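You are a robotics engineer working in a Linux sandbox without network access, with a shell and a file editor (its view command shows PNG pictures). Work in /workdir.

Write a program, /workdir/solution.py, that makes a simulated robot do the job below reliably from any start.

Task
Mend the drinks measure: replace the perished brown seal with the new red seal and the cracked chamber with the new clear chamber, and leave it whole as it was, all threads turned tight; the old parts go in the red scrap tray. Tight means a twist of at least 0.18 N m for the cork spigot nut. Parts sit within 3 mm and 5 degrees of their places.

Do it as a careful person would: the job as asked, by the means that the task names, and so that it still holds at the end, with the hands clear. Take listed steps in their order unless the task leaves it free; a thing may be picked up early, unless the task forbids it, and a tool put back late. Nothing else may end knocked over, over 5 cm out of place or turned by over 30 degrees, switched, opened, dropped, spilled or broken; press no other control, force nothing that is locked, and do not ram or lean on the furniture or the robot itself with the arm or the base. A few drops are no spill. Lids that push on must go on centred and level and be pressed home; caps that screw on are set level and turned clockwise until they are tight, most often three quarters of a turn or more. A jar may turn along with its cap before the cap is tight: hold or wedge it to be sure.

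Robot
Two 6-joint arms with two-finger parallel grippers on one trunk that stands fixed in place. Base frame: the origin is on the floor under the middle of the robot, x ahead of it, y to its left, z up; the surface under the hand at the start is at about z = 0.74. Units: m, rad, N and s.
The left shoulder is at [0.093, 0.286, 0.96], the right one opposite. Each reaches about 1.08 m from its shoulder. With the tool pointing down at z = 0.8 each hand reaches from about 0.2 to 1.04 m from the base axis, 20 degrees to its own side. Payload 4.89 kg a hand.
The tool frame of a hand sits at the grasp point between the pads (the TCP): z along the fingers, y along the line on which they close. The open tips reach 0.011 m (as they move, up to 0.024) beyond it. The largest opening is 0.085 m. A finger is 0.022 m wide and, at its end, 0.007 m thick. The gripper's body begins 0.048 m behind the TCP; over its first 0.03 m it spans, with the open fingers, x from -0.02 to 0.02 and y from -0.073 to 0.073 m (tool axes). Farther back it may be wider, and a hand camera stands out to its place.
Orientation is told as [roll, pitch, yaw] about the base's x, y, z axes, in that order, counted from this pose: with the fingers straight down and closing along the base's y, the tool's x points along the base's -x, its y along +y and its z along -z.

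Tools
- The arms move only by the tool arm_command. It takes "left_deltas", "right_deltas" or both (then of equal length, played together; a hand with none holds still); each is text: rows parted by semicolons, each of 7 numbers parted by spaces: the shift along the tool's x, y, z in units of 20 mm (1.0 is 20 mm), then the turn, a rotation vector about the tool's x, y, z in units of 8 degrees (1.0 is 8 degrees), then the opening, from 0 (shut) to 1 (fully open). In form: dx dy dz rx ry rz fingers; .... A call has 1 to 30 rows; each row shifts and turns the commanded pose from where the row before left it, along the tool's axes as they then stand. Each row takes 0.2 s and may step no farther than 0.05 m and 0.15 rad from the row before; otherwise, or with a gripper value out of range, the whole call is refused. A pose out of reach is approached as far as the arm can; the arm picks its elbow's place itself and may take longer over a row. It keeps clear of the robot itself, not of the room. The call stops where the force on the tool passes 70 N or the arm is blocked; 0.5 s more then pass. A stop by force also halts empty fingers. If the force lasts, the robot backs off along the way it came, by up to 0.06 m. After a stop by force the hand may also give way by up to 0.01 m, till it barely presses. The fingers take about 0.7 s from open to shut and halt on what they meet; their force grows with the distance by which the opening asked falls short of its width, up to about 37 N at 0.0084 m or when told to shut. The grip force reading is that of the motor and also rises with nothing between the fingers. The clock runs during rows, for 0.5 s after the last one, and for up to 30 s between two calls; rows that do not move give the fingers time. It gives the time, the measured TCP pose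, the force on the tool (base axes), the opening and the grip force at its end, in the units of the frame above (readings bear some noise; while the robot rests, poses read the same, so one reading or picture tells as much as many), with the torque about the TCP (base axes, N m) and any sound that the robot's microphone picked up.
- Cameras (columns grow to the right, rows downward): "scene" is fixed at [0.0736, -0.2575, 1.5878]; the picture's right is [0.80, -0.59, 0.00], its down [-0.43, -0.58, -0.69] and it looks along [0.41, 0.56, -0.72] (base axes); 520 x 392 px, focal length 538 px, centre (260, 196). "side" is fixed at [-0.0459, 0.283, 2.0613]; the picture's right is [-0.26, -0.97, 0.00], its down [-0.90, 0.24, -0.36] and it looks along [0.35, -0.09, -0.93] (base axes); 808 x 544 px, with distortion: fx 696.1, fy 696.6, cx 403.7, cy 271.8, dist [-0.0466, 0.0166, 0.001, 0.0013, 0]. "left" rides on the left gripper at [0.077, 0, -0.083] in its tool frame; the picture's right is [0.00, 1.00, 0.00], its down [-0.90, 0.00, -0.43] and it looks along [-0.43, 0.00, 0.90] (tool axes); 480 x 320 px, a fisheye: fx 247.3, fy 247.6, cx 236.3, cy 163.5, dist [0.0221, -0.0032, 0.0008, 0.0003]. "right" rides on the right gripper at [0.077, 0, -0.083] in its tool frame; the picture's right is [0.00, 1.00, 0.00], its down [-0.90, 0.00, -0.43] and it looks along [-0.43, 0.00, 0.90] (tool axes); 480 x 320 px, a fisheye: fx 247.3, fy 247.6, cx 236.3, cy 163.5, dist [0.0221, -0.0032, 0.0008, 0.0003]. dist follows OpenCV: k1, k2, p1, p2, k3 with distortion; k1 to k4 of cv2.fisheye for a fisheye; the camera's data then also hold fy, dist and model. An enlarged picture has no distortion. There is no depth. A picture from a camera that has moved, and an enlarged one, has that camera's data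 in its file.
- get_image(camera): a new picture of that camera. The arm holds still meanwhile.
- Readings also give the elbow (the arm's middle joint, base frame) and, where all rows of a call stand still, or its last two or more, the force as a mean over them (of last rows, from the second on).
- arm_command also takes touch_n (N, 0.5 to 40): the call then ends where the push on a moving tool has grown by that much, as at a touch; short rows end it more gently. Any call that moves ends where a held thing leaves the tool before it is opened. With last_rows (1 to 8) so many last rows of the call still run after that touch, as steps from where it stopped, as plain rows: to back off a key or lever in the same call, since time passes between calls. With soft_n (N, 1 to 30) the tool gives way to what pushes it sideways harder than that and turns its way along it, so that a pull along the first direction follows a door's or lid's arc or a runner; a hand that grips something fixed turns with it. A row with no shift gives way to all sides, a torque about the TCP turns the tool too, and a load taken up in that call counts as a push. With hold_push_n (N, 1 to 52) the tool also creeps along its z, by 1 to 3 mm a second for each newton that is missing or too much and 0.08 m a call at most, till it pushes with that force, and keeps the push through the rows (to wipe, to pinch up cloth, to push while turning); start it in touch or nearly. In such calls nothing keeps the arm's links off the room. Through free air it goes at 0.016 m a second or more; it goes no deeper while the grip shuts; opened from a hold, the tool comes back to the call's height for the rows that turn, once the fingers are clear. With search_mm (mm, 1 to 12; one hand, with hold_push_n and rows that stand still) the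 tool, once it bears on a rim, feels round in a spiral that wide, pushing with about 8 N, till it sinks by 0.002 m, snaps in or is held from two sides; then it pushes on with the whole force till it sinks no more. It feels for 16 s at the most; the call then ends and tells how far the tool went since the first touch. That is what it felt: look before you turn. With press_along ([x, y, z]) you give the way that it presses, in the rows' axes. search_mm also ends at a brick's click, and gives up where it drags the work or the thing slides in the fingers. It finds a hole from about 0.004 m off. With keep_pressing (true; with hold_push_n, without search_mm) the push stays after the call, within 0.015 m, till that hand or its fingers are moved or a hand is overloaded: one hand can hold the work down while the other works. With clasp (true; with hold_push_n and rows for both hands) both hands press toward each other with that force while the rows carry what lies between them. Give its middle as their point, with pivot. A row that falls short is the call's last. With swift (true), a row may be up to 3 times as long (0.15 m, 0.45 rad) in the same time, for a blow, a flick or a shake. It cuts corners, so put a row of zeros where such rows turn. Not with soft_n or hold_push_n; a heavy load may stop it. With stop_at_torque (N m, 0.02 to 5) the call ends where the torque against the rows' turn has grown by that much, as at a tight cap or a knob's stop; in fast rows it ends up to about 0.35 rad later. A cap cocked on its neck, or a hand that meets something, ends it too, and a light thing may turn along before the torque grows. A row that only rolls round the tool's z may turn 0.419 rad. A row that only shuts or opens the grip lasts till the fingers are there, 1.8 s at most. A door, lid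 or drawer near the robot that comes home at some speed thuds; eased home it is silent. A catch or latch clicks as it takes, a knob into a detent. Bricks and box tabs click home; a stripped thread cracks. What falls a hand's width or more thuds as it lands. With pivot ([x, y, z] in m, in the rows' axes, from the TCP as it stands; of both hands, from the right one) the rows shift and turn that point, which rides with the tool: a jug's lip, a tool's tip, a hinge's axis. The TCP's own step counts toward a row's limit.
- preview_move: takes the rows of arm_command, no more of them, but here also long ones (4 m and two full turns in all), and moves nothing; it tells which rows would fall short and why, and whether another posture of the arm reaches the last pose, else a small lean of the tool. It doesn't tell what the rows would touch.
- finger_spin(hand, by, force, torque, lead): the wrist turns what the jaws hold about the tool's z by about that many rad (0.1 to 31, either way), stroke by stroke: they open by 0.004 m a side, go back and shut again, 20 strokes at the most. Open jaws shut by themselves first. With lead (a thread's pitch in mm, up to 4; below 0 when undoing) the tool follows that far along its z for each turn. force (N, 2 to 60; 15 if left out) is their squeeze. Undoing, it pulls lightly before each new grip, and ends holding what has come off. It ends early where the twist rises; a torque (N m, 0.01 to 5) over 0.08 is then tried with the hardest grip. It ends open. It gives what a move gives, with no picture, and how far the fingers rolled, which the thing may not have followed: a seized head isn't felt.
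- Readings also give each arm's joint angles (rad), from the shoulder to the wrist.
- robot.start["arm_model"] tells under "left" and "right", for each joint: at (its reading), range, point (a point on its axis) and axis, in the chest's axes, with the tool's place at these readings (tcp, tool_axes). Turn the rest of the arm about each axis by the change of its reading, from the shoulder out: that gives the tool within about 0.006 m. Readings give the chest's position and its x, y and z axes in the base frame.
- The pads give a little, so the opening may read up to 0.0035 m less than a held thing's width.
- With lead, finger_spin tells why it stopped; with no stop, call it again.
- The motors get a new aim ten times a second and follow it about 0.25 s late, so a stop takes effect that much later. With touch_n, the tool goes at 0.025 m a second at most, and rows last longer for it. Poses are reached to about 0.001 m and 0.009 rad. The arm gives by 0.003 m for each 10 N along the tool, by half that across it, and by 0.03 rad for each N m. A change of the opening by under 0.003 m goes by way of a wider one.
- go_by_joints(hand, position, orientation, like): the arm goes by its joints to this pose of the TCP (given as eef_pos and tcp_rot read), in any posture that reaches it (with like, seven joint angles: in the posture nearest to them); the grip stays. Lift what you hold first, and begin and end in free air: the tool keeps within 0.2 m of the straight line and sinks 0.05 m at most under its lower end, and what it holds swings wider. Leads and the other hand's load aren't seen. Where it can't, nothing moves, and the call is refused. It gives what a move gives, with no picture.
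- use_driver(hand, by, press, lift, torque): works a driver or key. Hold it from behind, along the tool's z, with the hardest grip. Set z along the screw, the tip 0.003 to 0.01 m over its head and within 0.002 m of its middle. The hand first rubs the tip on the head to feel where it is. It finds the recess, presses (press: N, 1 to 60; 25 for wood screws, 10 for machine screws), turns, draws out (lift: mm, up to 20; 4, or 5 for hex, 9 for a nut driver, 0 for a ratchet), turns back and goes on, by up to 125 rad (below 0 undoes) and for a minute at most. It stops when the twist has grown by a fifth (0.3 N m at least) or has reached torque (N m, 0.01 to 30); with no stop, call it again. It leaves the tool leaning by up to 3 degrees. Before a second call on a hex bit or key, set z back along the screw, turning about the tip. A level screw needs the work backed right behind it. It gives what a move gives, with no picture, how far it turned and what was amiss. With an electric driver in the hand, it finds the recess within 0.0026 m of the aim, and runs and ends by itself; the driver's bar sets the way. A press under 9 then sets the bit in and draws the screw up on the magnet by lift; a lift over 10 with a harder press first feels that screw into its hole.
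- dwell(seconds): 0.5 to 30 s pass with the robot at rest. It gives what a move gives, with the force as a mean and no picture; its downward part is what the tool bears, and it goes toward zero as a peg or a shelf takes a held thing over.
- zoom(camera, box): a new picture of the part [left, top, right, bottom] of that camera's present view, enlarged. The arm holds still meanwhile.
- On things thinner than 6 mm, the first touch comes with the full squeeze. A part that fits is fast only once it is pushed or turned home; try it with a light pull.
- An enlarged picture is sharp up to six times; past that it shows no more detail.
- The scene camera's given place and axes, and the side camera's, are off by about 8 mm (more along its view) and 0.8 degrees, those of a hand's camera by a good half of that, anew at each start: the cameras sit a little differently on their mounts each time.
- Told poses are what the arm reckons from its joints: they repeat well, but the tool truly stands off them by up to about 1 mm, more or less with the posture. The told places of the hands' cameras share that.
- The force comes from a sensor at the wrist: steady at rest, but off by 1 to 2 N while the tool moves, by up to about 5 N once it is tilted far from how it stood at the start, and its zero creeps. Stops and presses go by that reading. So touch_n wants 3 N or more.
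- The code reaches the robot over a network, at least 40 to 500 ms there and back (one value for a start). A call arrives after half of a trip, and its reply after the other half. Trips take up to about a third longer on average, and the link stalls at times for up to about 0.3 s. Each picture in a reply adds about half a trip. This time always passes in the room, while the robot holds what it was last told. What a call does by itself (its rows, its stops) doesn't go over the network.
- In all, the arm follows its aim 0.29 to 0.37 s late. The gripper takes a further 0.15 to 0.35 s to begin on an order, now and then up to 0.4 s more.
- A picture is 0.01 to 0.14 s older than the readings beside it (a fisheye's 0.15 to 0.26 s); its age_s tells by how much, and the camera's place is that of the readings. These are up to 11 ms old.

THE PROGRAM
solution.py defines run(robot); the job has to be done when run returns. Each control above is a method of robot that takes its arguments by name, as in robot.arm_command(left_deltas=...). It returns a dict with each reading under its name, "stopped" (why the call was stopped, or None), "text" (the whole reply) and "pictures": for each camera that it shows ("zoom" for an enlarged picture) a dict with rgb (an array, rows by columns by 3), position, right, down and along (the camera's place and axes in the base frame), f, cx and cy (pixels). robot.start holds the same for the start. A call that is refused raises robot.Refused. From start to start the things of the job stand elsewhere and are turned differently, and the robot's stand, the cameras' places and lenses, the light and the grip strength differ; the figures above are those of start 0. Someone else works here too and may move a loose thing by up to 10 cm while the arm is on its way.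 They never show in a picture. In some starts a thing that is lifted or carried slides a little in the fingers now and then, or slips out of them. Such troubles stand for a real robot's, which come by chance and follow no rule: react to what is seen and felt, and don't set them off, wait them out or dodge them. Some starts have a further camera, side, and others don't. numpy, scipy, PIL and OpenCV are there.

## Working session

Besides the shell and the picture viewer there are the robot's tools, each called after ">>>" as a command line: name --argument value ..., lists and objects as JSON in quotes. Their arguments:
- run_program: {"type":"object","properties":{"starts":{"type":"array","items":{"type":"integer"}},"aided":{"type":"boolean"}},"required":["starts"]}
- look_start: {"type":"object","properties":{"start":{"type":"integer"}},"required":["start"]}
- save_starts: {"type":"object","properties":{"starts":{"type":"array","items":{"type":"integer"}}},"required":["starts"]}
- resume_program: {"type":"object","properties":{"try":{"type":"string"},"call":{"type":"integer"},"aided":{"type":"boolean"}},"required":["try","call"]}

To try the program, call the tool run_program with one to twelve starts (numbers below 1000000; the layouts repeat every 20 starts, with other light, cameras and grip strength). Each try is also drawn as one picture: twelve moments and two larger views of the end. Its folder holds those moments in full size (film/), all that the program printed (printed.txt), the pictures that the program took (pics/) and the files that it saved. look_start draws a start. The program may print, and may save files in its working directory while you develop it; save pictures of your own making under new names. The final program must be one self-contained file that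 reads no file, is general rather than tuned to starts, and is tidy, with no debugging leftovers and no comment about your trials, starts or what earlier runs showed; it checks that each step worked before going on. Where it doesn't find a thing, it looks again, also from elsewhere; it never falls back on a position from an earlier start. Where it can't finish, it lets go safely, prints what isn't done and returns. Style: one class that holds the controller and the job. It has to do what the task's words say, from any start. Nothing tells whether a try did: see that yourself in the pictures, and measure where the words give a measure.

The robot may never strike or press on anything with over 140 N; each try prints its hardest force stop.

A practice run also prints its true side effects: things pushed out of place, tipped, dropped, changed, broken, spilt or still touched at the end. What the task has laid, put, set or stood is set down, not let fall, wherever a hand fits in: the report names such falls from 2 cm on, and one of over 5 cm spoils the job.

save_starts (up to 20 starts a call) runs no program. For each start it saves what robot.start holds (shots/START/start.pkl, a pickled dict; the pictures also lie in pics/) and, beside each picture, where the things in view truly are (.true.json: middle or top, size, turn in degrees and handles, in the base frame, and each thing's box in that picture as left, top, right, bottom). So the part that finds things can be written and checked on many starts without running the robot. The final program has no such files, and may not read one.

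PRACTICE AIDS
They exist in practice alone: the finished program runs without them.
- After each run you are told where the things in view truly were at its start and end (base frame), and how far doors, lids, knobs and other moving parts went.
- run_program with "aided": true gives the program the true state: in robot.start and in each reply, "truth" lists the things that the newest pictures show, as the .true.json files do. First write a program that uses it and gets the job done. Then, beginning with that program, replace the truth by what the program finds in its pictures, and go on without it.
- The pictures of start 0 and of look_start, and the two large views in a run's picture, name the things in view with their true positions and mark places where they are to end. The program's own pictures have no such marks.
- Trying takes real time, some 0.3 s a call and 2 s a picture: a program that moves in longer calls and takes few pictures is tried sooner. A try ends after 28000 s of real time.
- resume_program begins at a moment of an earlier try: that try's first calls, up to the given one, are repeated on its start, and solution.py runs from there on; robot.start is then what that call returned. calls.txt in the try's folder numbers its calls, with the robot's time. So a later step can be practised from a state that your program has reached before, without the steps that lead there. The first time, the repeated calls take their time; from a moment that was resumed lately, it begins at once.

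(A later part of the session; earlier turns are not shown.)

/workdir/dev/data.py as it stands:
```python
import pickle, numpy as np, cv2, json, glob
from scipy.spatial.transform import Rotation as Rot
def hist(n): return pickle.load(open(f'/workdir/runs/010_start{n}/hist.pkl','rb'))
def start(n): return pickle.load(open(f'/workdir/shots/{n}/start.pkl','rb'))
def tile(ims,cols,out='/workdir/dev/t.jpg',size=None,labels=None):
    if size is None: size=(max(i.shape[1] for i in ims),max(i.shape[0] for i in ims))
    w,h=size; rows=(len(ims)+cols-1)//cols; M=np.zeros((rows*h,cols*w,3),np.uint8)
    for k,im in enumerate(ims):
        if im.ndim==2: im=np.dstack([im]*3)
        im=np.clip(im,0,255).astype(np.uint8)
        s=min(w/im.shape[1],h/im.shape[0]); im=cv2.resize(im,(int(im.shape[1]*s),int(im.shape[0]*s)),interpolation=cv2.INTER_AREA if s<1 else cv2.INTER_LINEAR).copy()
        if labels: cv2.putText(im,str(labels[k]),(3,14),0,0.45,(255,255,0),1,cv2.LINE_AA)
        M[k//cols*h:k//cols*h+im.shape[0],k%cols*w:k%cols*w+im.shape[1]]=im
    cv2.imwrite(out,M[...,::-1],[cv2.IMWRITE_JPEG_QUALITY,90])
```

View /workdir/dev/t.jpg

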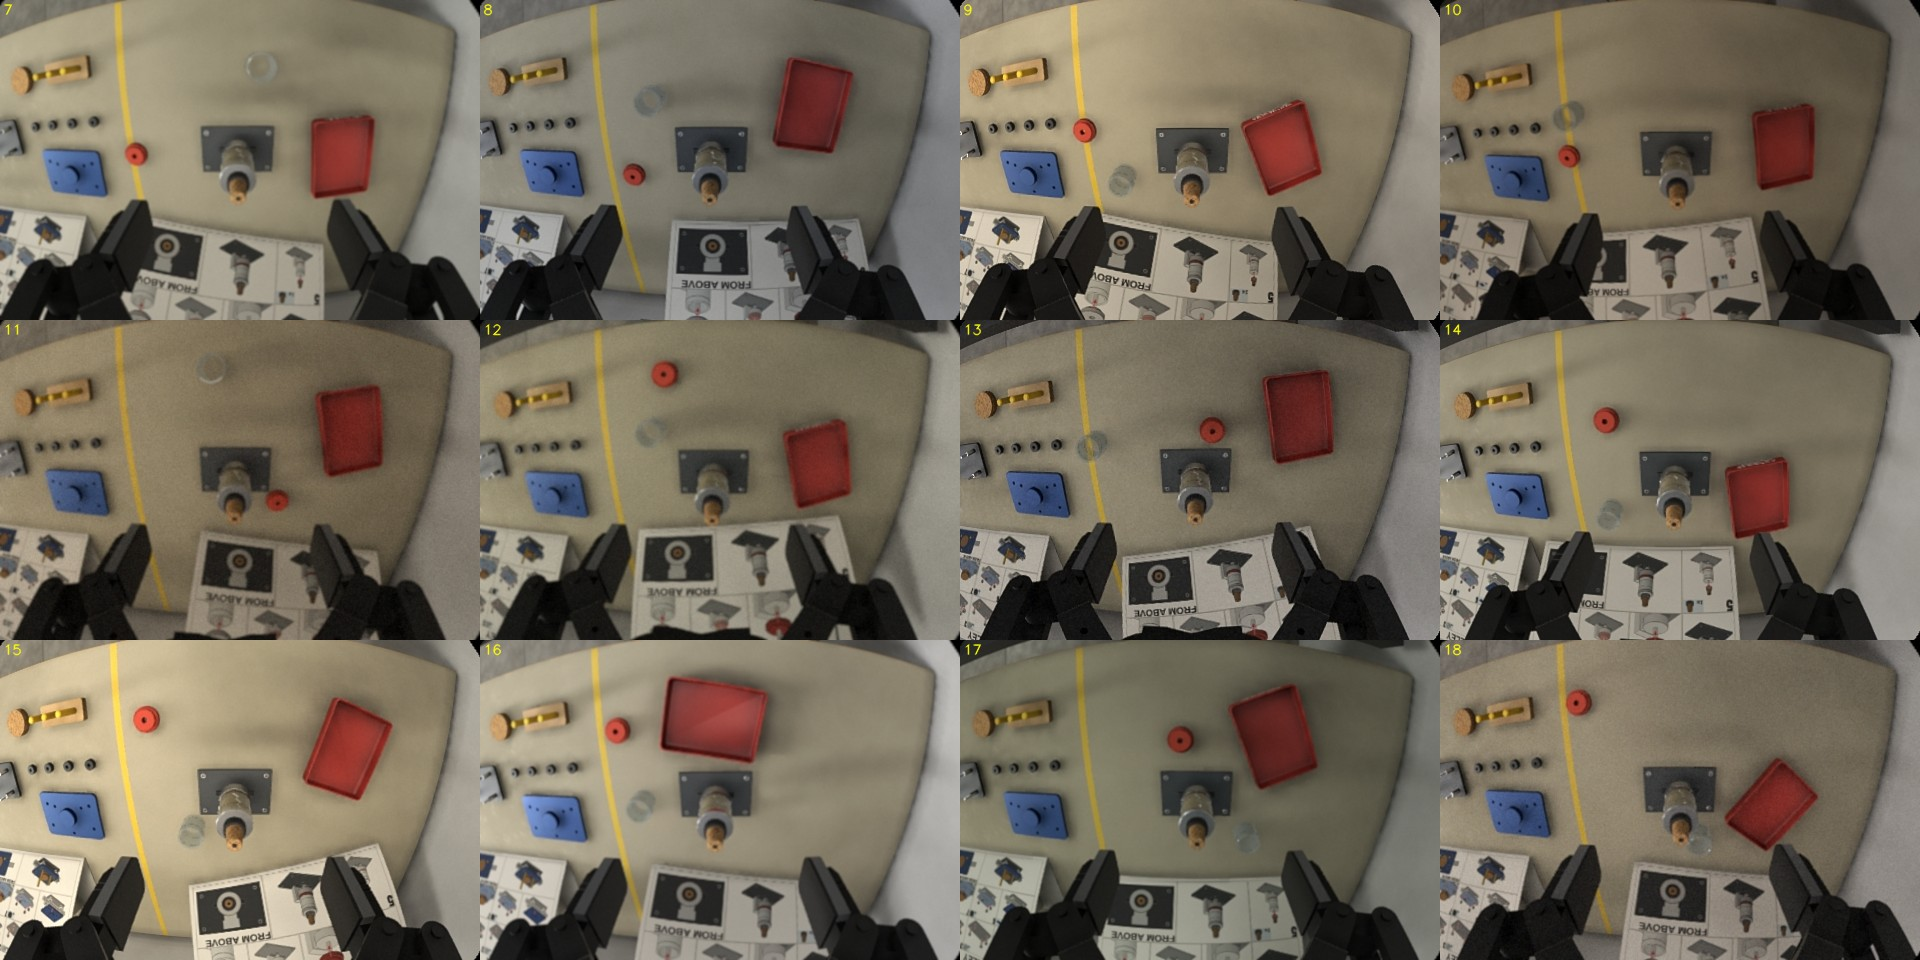

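View /workdir/dev/t2.jpg

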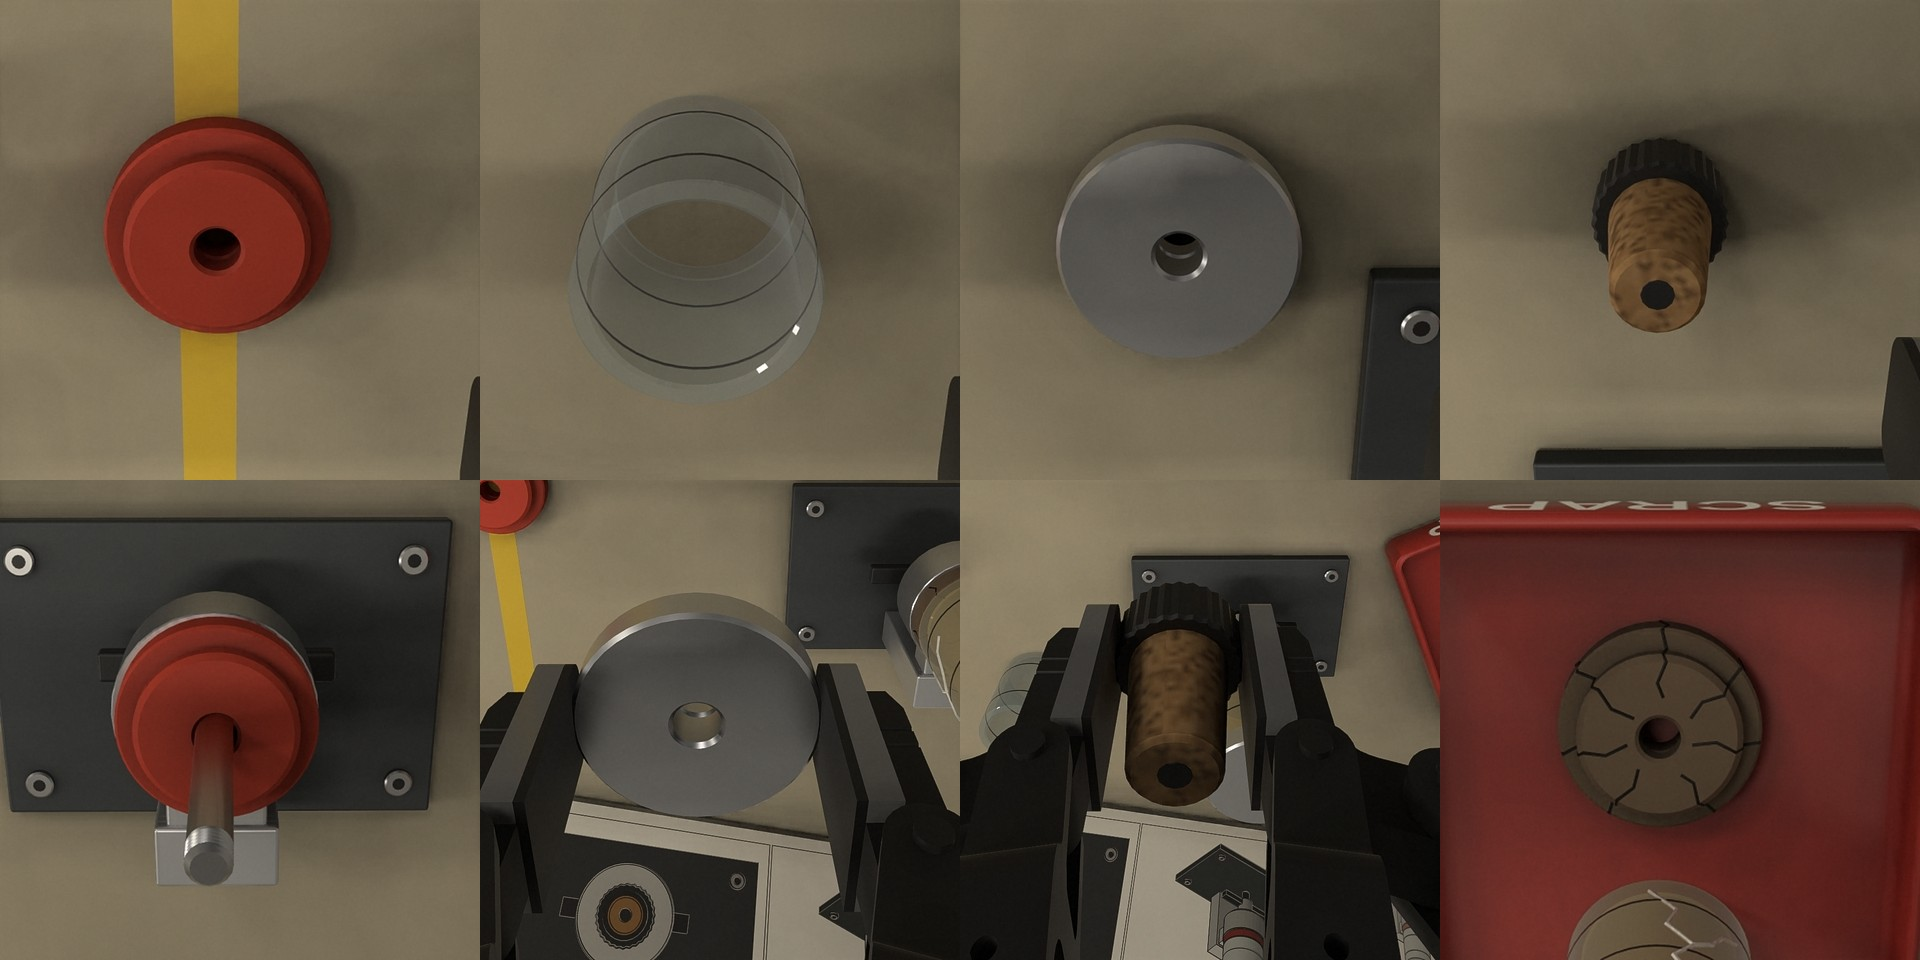

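```bash
cd /workdir; cat > dev/cal0.py <<'E'
# dev only: camera correction per start from dark dot + screws, known M
import sys; sys.path.insert(0,'/workdir/dev')
from data import *
from scipy.optimize import least_squares
def axes(p): return np.array([p['right'],p['down'],p['along']])
def proj(pic,P,x=np.zeros(6)):
    v=Rot.from_rotvec(x[3:]).apply((np.array(P)-pic['position'])@axes(pic).T)+x[:3]
    return np.array([pic['cx'],pic['cy']])+pic['f']*v[...,:2]/v[...,2:]
def dot(pic,P,x,rad,win):
    g=pic['rgb'][...,0].astype(np.float32); u=proj(pic,P,x); s=pic['f']/np.linalg.norm(P-pic['position'])
    r=cv2.GaussianBlur(g,(0,0),rad*s*1.1)-cv2.GaussianBlur(g,(0,0),rad*s*0.55)
    Y,X=np.indices(g.shape); r=np.where(np.hypot(X-u[0],Y-u[1])<win*s,r,-99)
    j,i=np.unravel_index(r.argmax(),r.shape)
    if not(0<i<g.shape[1]-1 and 0<j<g.shape[0]-1): return np.array([i,j]),0
    dx=(r[j,i-1]-r[j,i+1])/2/(r[j,i-1]+r[j,i+1]-2*r[j,i]); dy=(r[j-1,i]-r[j+1,i])/2/(r[j-1,i]+r[j+1,i]-2*r[j,i])
    return np.array([i+dx,j+dy]),r[j,i]
if __name__=='__main__':
  out={}
  for n in range(7,19):
    h=hist(n); M=np.array(h[0]['T']['nut']['centre'][:2]); cal=[e['pic'] for e in h if e['tag']=='cal']
    P=np.array([*M,0.9122]); obs=[]
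    for c in cal:
        im=c['rgb'].astype(np.float32); cork=((im[...,0]>1.25*im[...,1])&(im[...,1]>1.3*im[...,2])&(im[...,0]>50)&(im[...,0]<2*im[...,1])).astype(np.float32)
        c2=dict(c,rgb=cork[...,None]*100); u,_=dot(c2,P,np.zeros(6),0.003,0.012); obs.append((c,P,u))
    res=lambda x:np.concatenate([(proj(c,P,x)-u)/c['f']*np.linalg.norm(P-c['position'])*1e3 for c,P,u in obs]+[x[:3]/0.005*0.3,x[3:]/0.008*0.3])
    x=least_squares(res,np.zeros(6),loss='soft_l1',f_scale=0.5).x
    obs=[(c,P,dot(c,P,x,0.003,0.003)[0]) for c in cal]
    x=least_squares(res,x,loss='soft_l1',f_scale=0.5).x
    S=[np.array([M[0]+a*0.031,M[1]+b*0.046,0.7465]) for a in(-1,1) for b in(-1,1)]
    so=[]
    for k,Q in enumerate(S):
        for c in cal:
            u,q=dot(c,Q,x,0.0018,0.006)
            if q>5: so.append((c,k,u))
    def res2(y):
        x=y[:6]; S=[np.array([M[0]+y[9]+a*y[6],M[1]+b*y[7],y[8]]) for a in(-1,1) for b in(-1,1)]
        return np.concatenate([res(x)]+[(proj(c,S[k],x)-u)/c['f']*np.linalg.norm(S[k]-c['position'])*1e3 for c,k,u in so])
    y=least_squares(res2,np.r_[x,0.031,0.046,0.7465,0],loss='cauchy',f_scale=0.4).x
    r=res2(y); print(n,np.round(y[:3]*1e3,1),np.round(np.degrees(y[3:6]),2),np.round(y[6:],4),len(so),'dot',np.round(np.abs(r[:12]).max(),2),'med',np.round(np.median(np.abs(r[18:])),2))
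    out[n]=y[:6]
  pickle.dump(out,open('/workdir/dev/cal0.pkl','wb'))
E
python dev/cal0.py
```

```text
7 [  1.2  -5.7 -11.2] [-0.17 -0.14 -0.72] [0.0318 0.0518 0.7388 0.0039] 18 dot 2.24 med 1.68
8 [-5.9 -0.4  0.8] [ 0.07 -0.38  0.2 ] [ 0.0293  0.0479  0.7415 -0.0014] 17 dot 1.2 med 2.16
9 [-2.8 -0.7 -1.1] [-0.01 -0.51 -0.28] [ 3.120e-02  5.000e-02  7.428e-01 -5.000e-04] 15 dot 0.95 med 1.61
10 [4.5 3.9 9.1] [-0.1  -0.59 -0.64] [0.0304 0.0486 0.7448 0.0043] 14 dot 0.91 med 0.96
11 [-5.  -1.2  4.5] [ 0.18  0.42 -0.08] [ 0.0298  0.0493  0.7409 -0.0017] 17 dot 1.4 med 1.82
12 [-3.4 -0.5  9.8] [-0.12 -0.55 -0.35] [0.0312 0.0486 0.7504 0.0024] 17 dot 1.4 med 1.4
13 [-1.7 -0.8 12.8] [-0.1   0.28  0.05] [3.080e-02 4.830e-02 7.512e-01 6.000e-04] 18 dot 1.14 med 2.72
14 [-1.2  5.6  9. ] [ 0.54 -0.15  0.17] [0.0335 0.0489 0.7451 0.002 ] 18 dot 1.66 med 2.1
15 [-2.4  4.1 -6.7] [ 0.05 -0.29  0.04] [0.0313 0.0487 0.7504 0.0038] 17 dot 2.39 med 1.06
16 [-4.   4.7 -4. ] [-0.09  0.49 -0.87] [0.0277 0.0484 0.7501 0.0011] 16 dot 1.4 med 0.54
17 [4.8 1.3 4.8] [-0.47 -0.54  0.73] [0.0278 0.049  0.7452 0.002 ] 17 dot 1.36 med 1.0
18 [ 4.6 -2.3  0.4] [-0.26  0.28  0.08] [0.0323 0.0495 0.741  0.0054] 17 dot 0.81 med 0.35
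```

```bash
cd /workdir; cat > dev/vis.py <<'E'
import itertools, numpy as np, cv2
from scipy.spatial.transform import Rotation as Rot
from scipy.ndimage import map_coordinates
UP=np.array([0,0,1.])
def unit(v): return v/np.linalg.norm(v,axis=-1,keepdims=True)
def view(pic,x=np.zeros(6)):
    A=np.array([pic['right'],pic['down'],pic['along']]); A=Rot.from_matrix(A).as_matrix()
    return dict(pic,eye=pic['position']+A.T@x[:3],axes=Rot.from_rotvec(x[3:]).as_matrix().T@A,fields={})
def project(v,P):
    q=(P-v['eye'])@v['axes'].T; xy=q[...,:2]/np.maximum(q[...,2:],1e-3)
    if v.get('model')=='fisheye':
        r=np.linalg.norm(xy,axis=-1,keepdims=True)+1e-9; t=np.arctan(r)
        xy=xy*t*np.polyval([*v['dist'][::-1],1],t*t)/r
    return xy*[v['f'],v.get('fy',v['f'])]+[v['cx'],v['cy']]
def sample(im,uv):
    sh=uv.shape[:-1]; uv=uv.reshape(-1,2).astype(np.float32); n=len(uv); k=-(-n//1024)
    pad=np.zeros((k*1024,2),np.float32); pad[:n]=uv
    return cv2.remap(im,pad.reshape(k,1024,2),None,cv2.INTER_LINEAR).reshape(k*1024,-1)[:n].reshape(*sh,-1)
def field(v,sig):
    sig=round(max(sig,0.8),1)
    if sig not in v['fields']:
        im=cv2.GaussianBlur(np.sqrt(v['rgb'].astype(np.float32)+4),(0,0),1.0)
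        gx,gy=cv2.Sobel(im,-1,1,0)/8,cv2.Sobel(im,-1,0,1)/8
        D=np.dstack([(gx*gx-gy*gy).sum(2),2*(gx*gy).sum(2)]); e=np.linalg.norm(D,axis=2)
        floor=3*np.median(e)+1e-4
        D=D/np.sqrt((e+floor)*(cv2.dilate(e,np.ones((7,7)))+floor))[...,None]
        v['fields'][sig]=cv2.GaussianBlur(D,(0,0),sig)*np.hypot(1,sig/1.5)
    return v['fields'][sig]
def frame(a):
    u=unit(np.cross(a,[1,0,0] if abs(a[0])<0.9 else [0,1,0])); return np.array([u,np.cross(a,u),a]).T
def outline(model,c,a,eye):
    """points and tangents, relative to c"""
    F=frame(a); e=F.T@(eye-c)*1000; P=[];T=[]
    for r,z in model['rings']:
        t=np.linspace(0,2*np.pi,int(8+2.5*r),endpoint=False)
        P.append(np.c_[r*np.cos(t),r*np.sin(t),0*t+z]); T.append(np.c_[-np.sin(t),np.cos(t),0*t])
    prof=np.array(model['profile'],float)
    for (r0,z0),(r1,z1) in zip(prof,prof[1:]):
        if z1-z0>4:
            k=(r1-r0)/(z1-z0); cs=(r0+k*(e[2]-z0))/np.hypot(*e[:2])
            if abs(cs)<1:
              for sg in(-1,1):
                t=np.arctan2(e[1],e[0])+sg*np.arccos(cs); z=np.arange(z0+1.5,z1-1,3.); r=r0+k*(z-z0)
                P.append(np.c_[r*np.cos(t),r*np.sin(t),z]); T.append(np.tile([k*np.cos(t),k*np.sin(t),1],(len(z),1)))
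    P,T=np.vstack(P),np.vstack(T)
    if not model.get('clear'):
        Q=P[:,None]+unit(e-P)[:,None]*np.geomspace(1,70,30)[:,None]
        ok=~(np.hypot(Q[...,0],Q[...,1])<np.interp(Q[...,2],prof[:,1],prof[:,0],left=0,right=0)-0.25).any(1)
        P,T=P[ok],T[ok]
    return P@F.T/1000,T@F.T/1000
def scores(v,P,T,c,moves,sig):
    """moves: n x 6 (shift, small turn about c)"""
    d=unit(project(v,c+P+T)-project(v,c+P)); d2=np.c_[d[:,1]**2-d[:,0]**2,-2*d[:,0]*d[:,1]]
    Q=c+P+moves[:,None,:3]+np.cross(moves[:,None,3:],P)
    return (sample(field(v,sig*v['f']/np.linalg.norm(c-v['eye'])),project(v,Q))*d2).sum(2).mean(1)
def refine(views,model,c,a,dirs,steps=(0.002,0.001,0.0005,0.00025,0.0001)):
    moves=np.array(list(itertools.product((0,-1,1),repeat=len(dirs))))@dirs
    for st in steps:
        for _ in range(8):
            s=np.mean([scores(v,*outline(model,c,a,v['eye']),c,moves*st,max(st*0.7,0.0003)) for v in views],0); k=s.argmax()
            if k==0: break
            c=c+moves[k,:3]*st; a=unit(a+np.cross(moves[k,3:]*st,a))
    return c,a,s[k]
def sweep(views,model,c,a,reach,step=0.002):
    g=np.arange(-reach,reach+1e-6,step); moves=np.array([[x,y,0,0,0,0] for x in g for y in g])
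    s=np.mean([scores(v,*outline(model,c,a,v['eye']),c,moves,step*0.6) for v in views],0)
    return c+moves[s.argmax(),:3],s.max()
def draw(v,model,c,a,im=None,col=(0,255,0)):
    im=v['rgb'].copy() if im is None else im
    for u in project(v,c+outline(model,c,a,v['eye'])[0]): cv2.circle(im,tuple(int(x) for x in np.round(u*16)),12,col,-1,cv2.LINE_AA,4)
    return im
E6=np.eye(6)
MODELS=dict(
 seal=dict(profile=[(22,0),(22,8),(17.8,8.01),(17.8,14)],rings=[(22,0),(22,8),(16.5,14),(4.8,14)]),
 chamber=dict(profile=[(22,0),(22,48)],rings=[(22,12),(22,36),(22,48),(18.5,48),(22,0)],clear=True),
 top=dict(profile=[(17.8,0),(17.8,6),(23,6.01),(23,15)],rings=[(23,6),(22.5,15),(4.8,15)]),
 nut=dict(profile=[(14,0),(14,14),(10.5,14.01),(8.5,41)],rings=[(14,0),(10.5,14),(8.5,41),(3,41)]),
 head=dict(profile=[(23,-9),(23,0),(14,0.01),(14,14),(10.5,14.01),(8.5,41)],rings=[(23,-9),(22.5,0),(14,0),(10.5,14),(8.5,41),(3,41)]),
)
E
cat > dev/t1.py <<'E'
import sys,time; sys.path.insert(0,'/workdir/dev')
from data import *; from vis import *
ims=[]
for n in (7,11,13):
    h=hist(n); M=np.array([*h[0]['T']['nut']['centre'][:2],0.871])
    for e in [e for e in h if e['tag']=='cal']:
        v=view(e['pic']); t=time.time(); c,s0=sweep([v],MODELS['head'],M,UP,0.02); c,a,s=refine([v],MODELS['head'],c,UP,E6[:3])
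        print(n,np.round((c-M)*1e3,1),round(s0,2),round(s,2),round(time.time()-t,2))
        u=project(v,c+[0,0,0.01]).astype(int); ims.append(draw(v,MODELS['head'],c,a)[max(u[1]-120,0):u[1]+120,max(0,u[0]-120):u[0]+120])
tile(ims,6,size=(320,320))
E
python dev/t1.py
```

```text
7 [-4.4  0.9  0.7] 0.74 0.63 0.16
7 [-2.4  2.6  0.2] 0.84 0.71 0.14
7 [1.6 4.  1. ] 0.81 0.68 0.13
7 [-6.5  0.9  2. ] 0.73 0.63 0.13
7 [-2.2 -6.7  2.1] 0.8 0.65 0.16
7 [-5.9 -3.6  1.3] 0.76 0.62 0.14
11 [ 1.2 -3.3 -8.3] 0.62 0.57 0.18
11 [-2.  -3.9 -8.6] 0.68 0.66 0.19
11 [-4.2 -1.8 -7.8] 0.69 0.65 0.2
11 [ 1.  -3.7 -6.8] 0.67 0.6 0.19
11 [ 2.1  2.  -7. ] 0.66 0.61 0.17
11 [ 2.2 -0.6 -6.8] 0.64 0.57 0.16
13 [  4.4  -0.4 -10.2] 0.56 0.56 0.16
13 [  2.1  -2.8 -11.4] 0.59 0.65 0.18
13 [ -1.5  -2.5 -11.1] 0.53 0.62 0.21
13 [  4.   -0.1 -10.4] 0.56 0.6 0.17
13 [  0.9   4.9 -10.2] 0.55 0.59 0.2
13 [ 3.   3.1 -9.8] 0.57 0.56 0.19
```

View /workdir/dev/t.jpg

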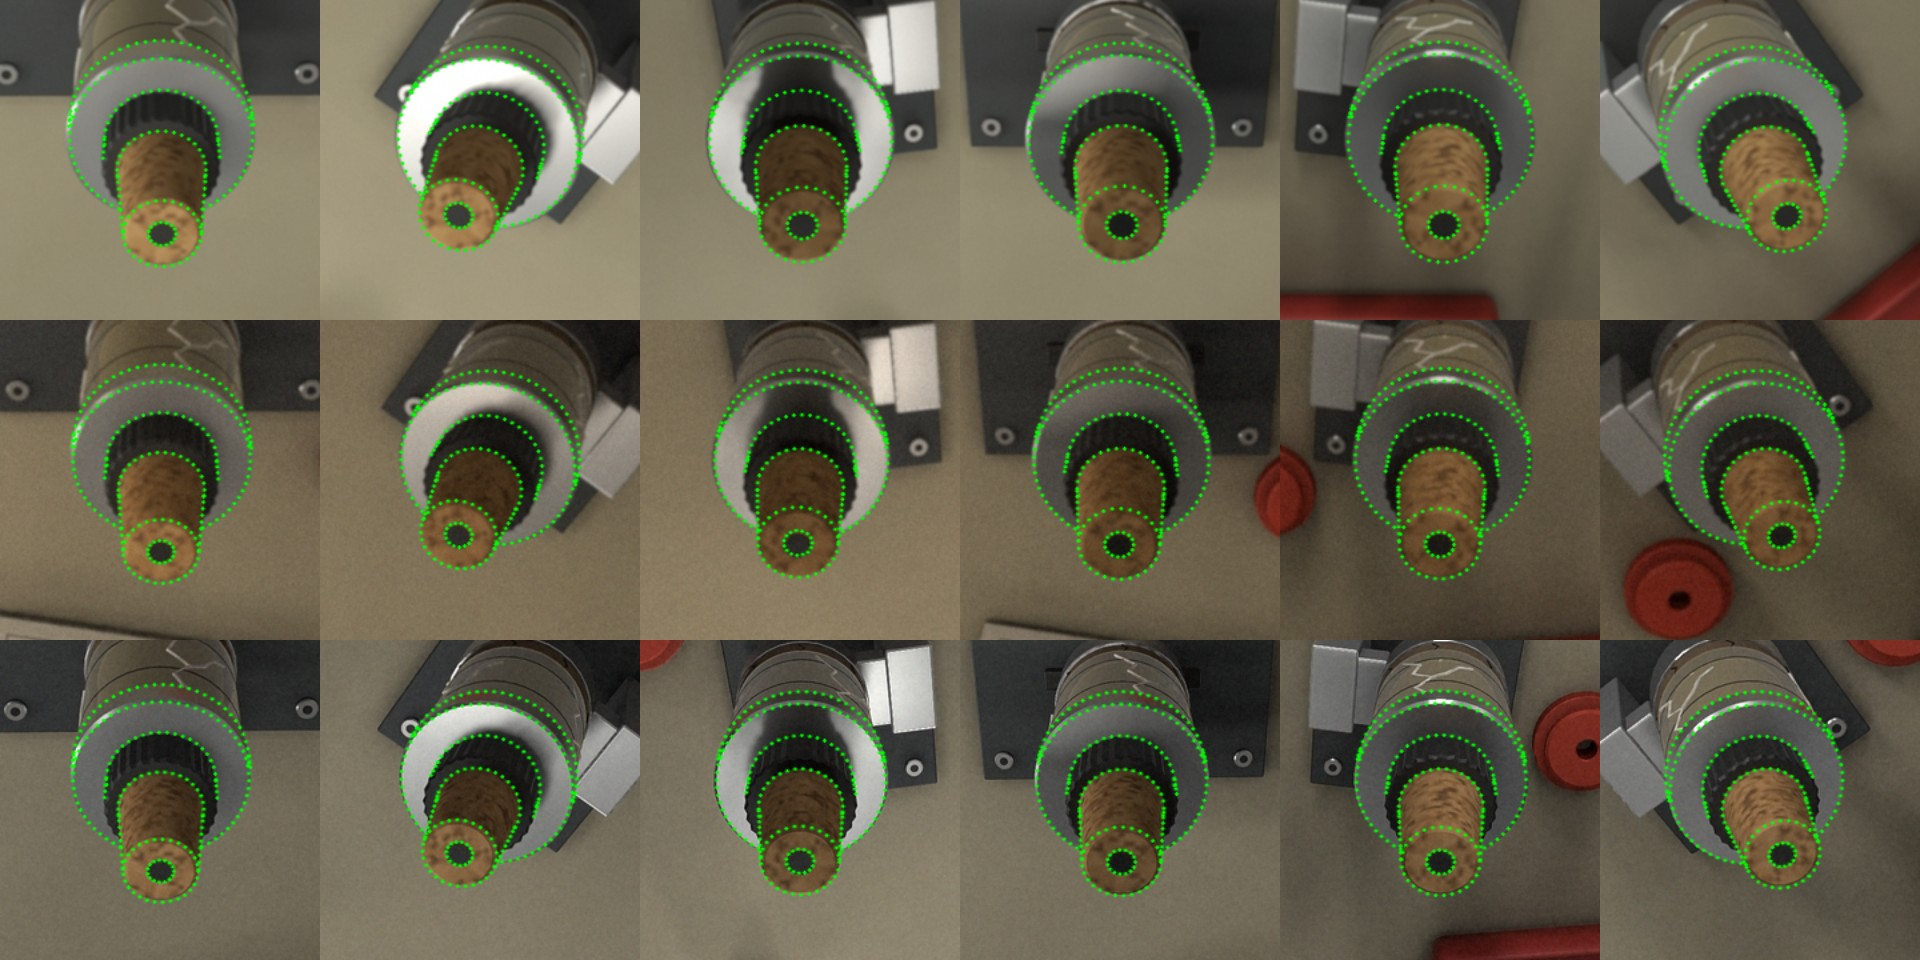

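```bash
cd /workdir; cat > dev/t2.py <<'E'
import sys,time; sys.path.insert(0,'/workdir/dev')
from data import *; from vis import *
from scipy.optimize import least_squares
out={}
for n in range(7,19):
    h=hist(n); M=np.array([*h[0]['T']['nut']['centre'][:2],0.871]); obs=[]
    for e in [e for e in h if e['tag']=='cal']:
        v=view(e['pic']); c,s0=sweep([v],MODELS['head'],M,UP,0.02); c,a,s=refine([v],MODELS['head'],c,UP,E6[:3])
        obs.append((e['pic'],v['axes']@(c-v['eye'])))
    def res(y):
        r=[]
        for p,q in obs:
            v=view(p,y[:6]); d=v['axes']@([*y[6:8],0.871]-v['eye'])-q*(1+y[8]); u=unit(q)
            r+=list((d-0.8*u*(d@u))/0.0003)
        return np.r_[r,y[:3]/0.006,y[3:6]/0.009,y[8]/0.02]
    y=least_squares(res,np.r_[np.zeros(6),M[:2],0],x_scale=0.001).x
    print(n,np.round(y[:3]*1e3,1),np.round(np.degrees(y[3:6]),2),'M err',np.round((y[6:8]-M[:2])*1e3,2),'scale',round(y[8],4),'rms mm',np.round(res(y)[:18].std()*0.3,2))
    out[n]=y
pickle.dump(out,open('/workdir/dev/cal0.pkl','wb'))
E
python dev/t2.py
cat > dev/t3.py <<'E'
# r-z accumulators
import sys,time; sys.path.insert(0,'/workdir/dev')
from data import *; from vis import *
cal=pickle.load(open('/workdir/dev/cal0.pkl','rb'))
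jobs=dict(seal=(['over_ns','hover_ns','after_ns','held_ns'],'ns','seal'),chamber=(['over_nc','hover_nc','after_nc','held_nc'],'nc','chamber'),top=(['over_top','hover_top','after_top','held_top'],'top','top'),nut=(['over_nut','hover_nut','after_nut','held_nut'],'nut','nut'))
R=np.arange(2,26,0.1); Z=np.arange(-3,51,0.1); acc={k:np.zeros((len(Z),len(R))) for k in jobs}; cnt={k:0 for k in jobs}
t=np.linspace(0,2*np.pi,48,endpoint=False)
for n in range(7,19):
    for e in hist(n):
        for k,(tags,key,m) in jobs.items():
            if e['tag'] in tags:
                T=e['T'][key]; c0=np.array([*T['centre'][:2],T['foot_top_z'][0]]); v=view(e['pic'],cal[n][:6])
                c,a,s=refine([v],MODELS[m],c0,UP,E6[:2],steps=(0.001,0.0005,0.00025,0.0001))
                if s<0.3: continue
                P=np.stack(np.broadcast_arrays(R[None,:,None]*np.cos(t),R[None,:,None]*np.sin(t),Z[:,None,None]),-1)/1000+c
                Tn=np.c_[-np.sin(t),np.cos(t),0*t]/1000; d=unit(project(v,c+Tn)-project(v,c)); d2=np.c_[d[:,1]**2-d[:,0]**2,-2*d[:,0]*d[:,1]]
                acc[k]+=(sample(field(v,0.8),project(v,P))*d2).sum(-1).mean(-1); cnt[k]+=1
from scipy.ndimage import maximum_filter
ims=[]
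for k,a in acc.items():
    a/=cnt[k]; pk=np.argwhere((a==maximum_filter(a,9))&(a>0.2)); print(k,cnt[k],sorted([(round(a[j,i],2),round(R[i],1),round(Z[j],1)) for j,i in pk],reverse=True)[:10])
    ims.append(cv2.applyColorMap(np.clip(a[::-1]*350,0,255).astype(np.uint8),cv2.COLORMAP_INFERNO)[...,::-1])
tile(ims,4,size=(360,810))
E
python dev/t3.py | sed 's/np.float64//g'
```

```text
7 [-2.2  5.4  5.8] [0.42 0.06 0.36] M err [-0.97 -1.02] scale -0.0112 rms mm 0.11
8 [5.3 0.8 0.2] [-0.1   0.38 -0.37] M err [ 0.82 -0.62] scale -0.0107 rms mm 0.26
9 [ 3.4  0.8 -0. ] [ 0.12  0.32 -0.22] M err [-0.35 -0.52] scale -0.0042 rms mm 0.19
10 [-3.8 -3.1 -5.6] [0.23 0.39 0.4 ] M err [ 0.66 -0.05] scale -0.013 rms mm 0.16
11 [ 3.9  0.8 -5.9] [-0.18 -0.21 -0.22] M err [-0.77 -0.28] scale -0.0068 rms mm 0.12
12 [ 5.2  0.  -8.8] [ 0.14 -0.12 -0.21] M err [-0.28 -0.92] scale -0.0119 rms mm 0.09
13 [  1.4   1.5 -10. ] [ 0.09 -0.09 -0.16] M err [0.3 1. ] scale -0.0044 rms mm 0.19
14 [  2.   -3.8 -10.1] [ 0.06 -0.03 -0.67] M err [-1.05 -0.02] scale 0.0003 rms mm 0.46
15 [ 1.9 -2.6  8.8] [-0.05  0.1   0.09] M err [ 1.38 -1.01] scale -0.0091 rms mm 0.15
16 [ 2.6 -3.   6.6] [ 0.43 -0.23  0.32] M err [ 0.66 -0.68] scale -0.0163 rms mm 0.09
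17 [-3.7 -1.2 -2.7] [ 0.35  0.29 -1.12] M err [0.89 0.01] scale -0.0125 rms mm 0.36
18 [-4.4  2.4  2.7] [ 0.17 -0.25 -0.18] M err [0.43 0.49] scale -0.0105 rms mm 0.24
seal 44 [((0.71), (22.0), (7.3)), ((0.67), (4.4), (13.1)), ((0.62), (16.4), (14.1)), ((0.61), (17.7), (12.6)), ((0.52), (22.7), (5.3)), ((0.52), (22.0), (0.6)), ((0.49), (5.2), (14.3)), ((0.43), (17.9), (9.8)), ((0.33), (19.1), (12.0)), ((0.33), (3.7), (9.9))]
chamber 44 [((0.62), (22.2), (35.9)), ((0.62), (22.0), (36.7)), ((0.56), (22.3), (12.2)), ((0.55), (22.0), (12.8)), ((0.5), (21.9), (47.7)), ((0.46), (18.1), (47.3)), ((0.45), (21.8), (-0.5)), ((0.37), (18.0), (0.7)), ((0.33), (23.3), (9.6)), ((0.3), (20.8), (14.7))]
top 76 [((0.61), (22.4), (14.9)), ((0.58), (23.1), (13.7)), ((0.45), (4.5), (13.6)), ((0.4), (5.3), (14.9)), ((0.34), (23.1), (6.4)), ((0.26), (24.7), (11.1))]
nut 54 [((0.71), (2.9), (41.1)), ((0.5), (8.5), (40.1)), ((0.44), (10.6), (14.2)), ((0.41), (7.5), (41.3)), ((0.32), (14.0), (1.0)), ((0.27), (13.8), (12.9)), ((0.27), (13.3), (14.5)), ((0.25), (9.8), (26.5)), ((0.25), (9.5), (29.6)), ((0.21), (9.1), (31.8))]
```

View /workdir/dev/t.jpg

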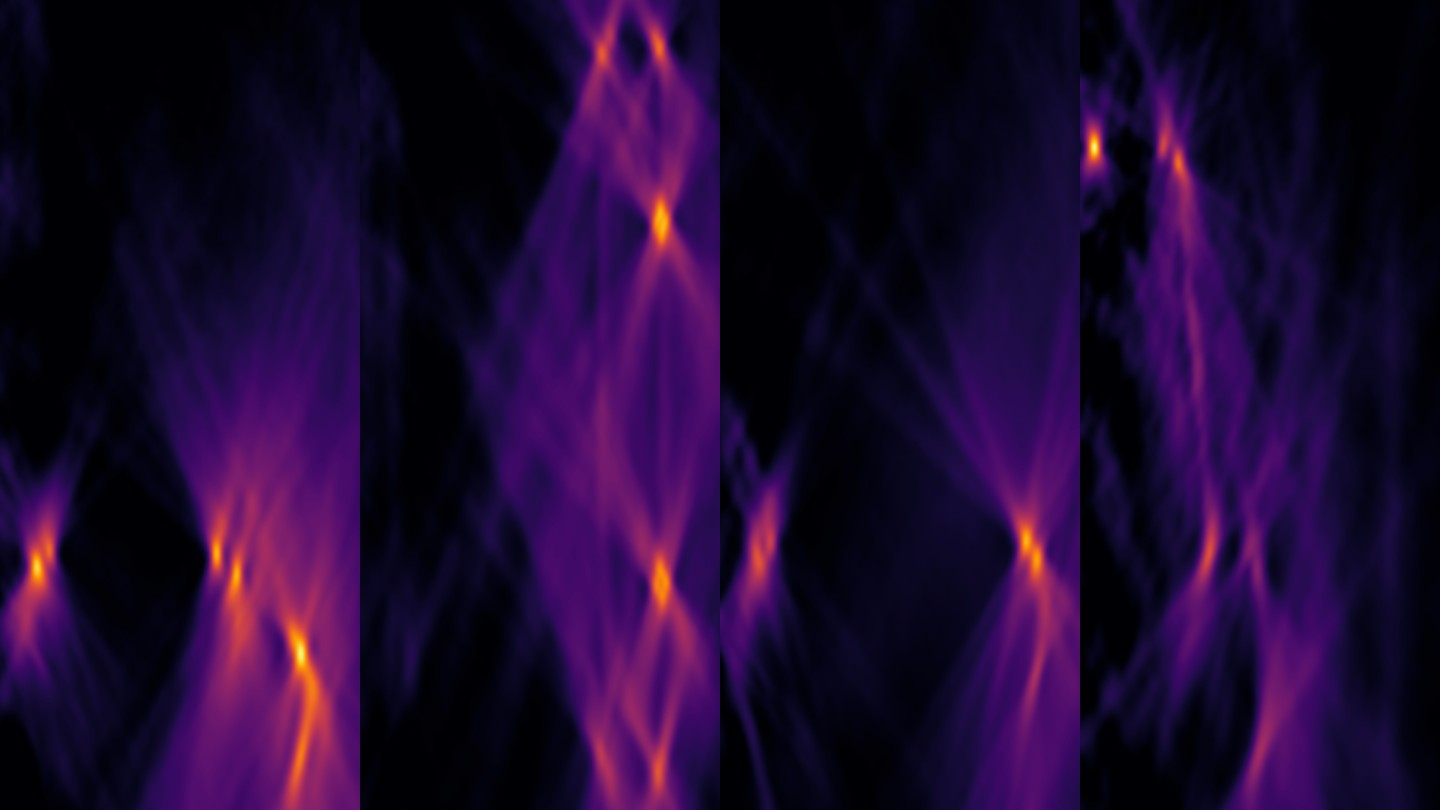

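```bash
cd /workdir; python - <<'E'
import sys; sys.path.insert(0,'dev')
from data import *; from vis import *
seen={}
for f in glob.glob('shots/3/pics/*.true.json'):
    d=json.load(open(f)); d=d if isinstance(d,list) else d.get('things',d)
    for t in d: seen[t['name']]={k:t[k] for k in t if k in('centre','size','yaw','foot_top_z','top')}
for k,v in seen.items(): print(k,v)
s=start(3); print([ (j['range'],j['axis']) for j in s['arm_model']['left']['joints']] if 'joints' in s['arm_model']['left'] else s['arm_model']['left'])
print([np.round(start(n)['left_eef_pos'],2).tolist() for n in range(20)])
cal=pickle.load(open('dev/cal0.pkl','rb'))
def chroma(c): c=np.log(np.asarray(c,float)+4); return np.stack([c[...,0]-c[...,1],c[...,2]-c[...,1],c[...,1]],-1)
st={}
for n in range(7,19):
    h=hist(n); sv=[e for e in h if e['tag']=='survey'][0]; v=view(sv['pic'],cal[n][:6]); tab=np.median(chroma(v['rgb'][20:200,100:400]).reshape(-1,3),0)
    M=np.array(h[0]['T']['nut']['centre'])
    for nm,P in dict(tape=[M[0]-0.1,M[1]-0.2,0.74],plate=[M[0]-0.03,M[1]-0.03,0.746]).items(): pass
    for e in h:
        k=e['tag'].split('_')[-1]
        if e['tag'].split('_')[0] in('over','hover','after'):
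            T=e['T'][k]; c=np.array([*T['centre'][:2],T['foot_top_z'][1]]); v=view(e['pic'],cal[n][:6]); t=np.linspace(0,6.28,40); r={'nut':0.006,'nc':0.02,'oc':0.02}.get(k,0.012)
            col=np.median(chroma(sample(v['rgb'],project(v,c+r*np.c_[np.cos(t),np.sin(t),0*t]))),0)-tab
            st.setdefault(e['tag'],[]).append(col)
for k,a in sorted(st.items(),key=lambda x:x[0].split('_')[::-1]): a=np.array(a); print(k,len(a),np.round(a.min(0),2),np.round(a.max(0),2))
ims=[]
for n in (7,8,11,13,17,18):
    sv=[e for e in hist(n) if e['tag']=='survey'][0]; c=chroma(cv2.GaussianBlur(sv['pic']['rgb'].astype(np.float32),(0,0),1.5)); c-=np.median(c[20:200,100:400].reshape(-1,3),0)
    ims.append(128+np.dstack([c[...,0]*1000,c[...,2]*150,c[...,1]*1000]))
tile(ims,3)
E
```

```text
new red seal {'centre': [0.391, 0.157, 0.747], 'size': [0.044, 0.044, 0.014], 'yaw': 158.0, 'foot_top_z': [0.74, 0.754]}
new clear chamber {'centre': [0.585, 0.063, 0.764], 'size': [0.044, 0.044, 0.048], 'yaw': -41.0, 'foot_top_z': [0.74, 0.788]}
chrome chamber top {'centre': [0.502, 0.21, 0.863], 'size': [0.046, 0.046, 0.015], 'yaw': -90.0, 'foot_top_z': [0.856, 0.871]}
cork spigot nut {'centre': [0.502, 0.21, 0.891], 'size': [0.028, 0.028, 0.041], 'yaw': -90.0, 'foot_top_z': [0.871, 0.912]}
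perished brown seal {'centre': [0.502, 0.21, 0.813], 'size': [0.044, 0.044, 0.014], 'yaw': -90.0, 'foot_top_z': [0.806, 0.82]}
cracked chamber {'centre': [0.502, 0.21, 0.838], 'size': [0.044, 0.044, 0.048], 'yaw': -90.0, 'foot_top_z': [0.814, 0.862]}
red scrap tray {'centre': [0.491, 0.367, 0.752], 'size': [0.115, 0.15, 0.024], 'yaw': -62.0, 'foot_top_z': [0.74, 0.764]}
yellow cup peg {'centre': [0.352, -0.127, 0.774], 'size': [0.012, 0.012, 0.055], 'yaw': -90.0, 'foot_top_z': [0.747, 0.802]}
black thumb nut {'centre': [0.452, -0.154, 0.747], 'size': [0.02, 0.02, 0.014], 'yaw': -90.0, 'foot_top_z': [0.74, 0.754]}
blue trolley deck {'centre': [0.557, -0.13, 0.752], 'size': [0.15, 0.102, 0.024], 'yaw': -93.0, 'foot_top_z': [0.74, 0.764]}
small wooden peg block {'centre': [0.352, -0.095, 0.747], 'size': [0.1, 0.04, 0.014], 'yaw': -90.0, 'foot_top_z': [0.74, 0.754]}
{'at': [-0.42586, -0.50231, 0.0, 1.97868, 1.47742, 1.57062, -0.42638], 'range': [[-2.96706, 2.96706], [-1.65806, 1.95477], [0.0, 0.0], [0.03491, 2.86234], [-1.15192, 4.76475], [-2.96706, 2.96706], [-3.05433, 3.05433]], 'point': [[0.06, 0.42, 0.0], [0.117, 0.2943, 0.0], [0.117, 0.2943, 0.0], [-0.1235, 0.3291, 0.3725], [0.2319, 0.4903, 0.4095], [0.2844, 0.3747, 0.4095], [0.3756, 0.416, 0.3096]], 'axis': [[0.0, 0.0, -1.0], [-0.4132, 0.9107, 0.0], [0.0, 0.0, 0.0], [-0.4132, 0.9107, 0.0], [0.4132, -0.9107, 0.0], [0.9107, 0.4132, 0.0011], [-0.0011, -0.0003, 1.0]], 'slides': [False, False, False, False, False, False, False], 'tcp': [0.3757, 0.416, 0.1675], 'tool_axes': [[-1.0, 0.0005, -0.0011], [0.0005, 1.0, 0.0003], [0.0011, 0.0003, -1.0]]}
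[[0.42, 0.37, 1.16], [0.5, 0.47, 1.14], [0.46, 0.52, 1.17], [0.38, 0.42, 1.13], [0.4, 0.39, 1.11], [0.58, 0.49, 1.13], [0.35, 0.44, 1.16], [0.42, 0.49, 1.11], [0.43, 0.45, 1.1], [0.52, 0.39, 1.1], [0.43, 0.36, 1.17], [0.39, 0.49, 1.18], [0.53, 0.44, 1.19], [0.5, 0.41, 1.17], [0.46, 0.45, 1.09], [0.5, 0.45, 1.11], [0.42, 0.37, 1.13], [0.35, 0.52, 1.17], [0.38, 0.41, 1.15], [0.52, 0.36, 1.17]]
after_nc 11 [-0.07  0.09 -0.17] [-0.06  0.11  0.06]
hover_nc 11 [-0.07  0.08 -0.18] [-0.06  0.09  0.13]
over_nc 11 [-0.07  0.08 -0.18] [-0.06  0.09  0.16]
after_ns 11 [ 0.87 -0.09 -1.13] [ 0.92 -0.05 -0.73]
hover_ns 11 [ 0.91 -0.12 -1.1 ] [ 0.94 -0.08 -0.68]
over_ns 11 [ 0.88 -0.1  -1.06] [ 0.93 -0.06 -0.66]
after_nut 12 [ 0.2  -0.25 -0.41] [ 0.22 -0.22 -0.05]
hover_nut 10 [ 0.21 -0.26 -0.54] [ 0.22 -0.23 -0.1 ]
over_nut 10 [ 0.2  -0.26 -0.59] [ 0.22 -0.23 -0.04]
after_oc 11 [ 0.06 -0.13 -0.37] [ 0.1 -0.1  0.1]
over_oc 11 [ 0.03 -0.15 -0.14] [ 0.04 -0.12  0.16]
after_os 11 [ 0.1  -0.07 -0.77] [ 0.11 -0.05 -0.4 ]
over_os 11 [ 0.1  -0.08 -0.8 ] [ 0.12 -0.05 -0.54]
after_top 21 [-0.07  0.15 -0.44] [-0.05  0.17  0.06]
hover_top 11 [-0.07  0.15 -0.42] [-0.06  0.17 -0.07]
over_top 23 [-0.07  0.11 -0.86] [-0.01  0.17 -0.01]
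```

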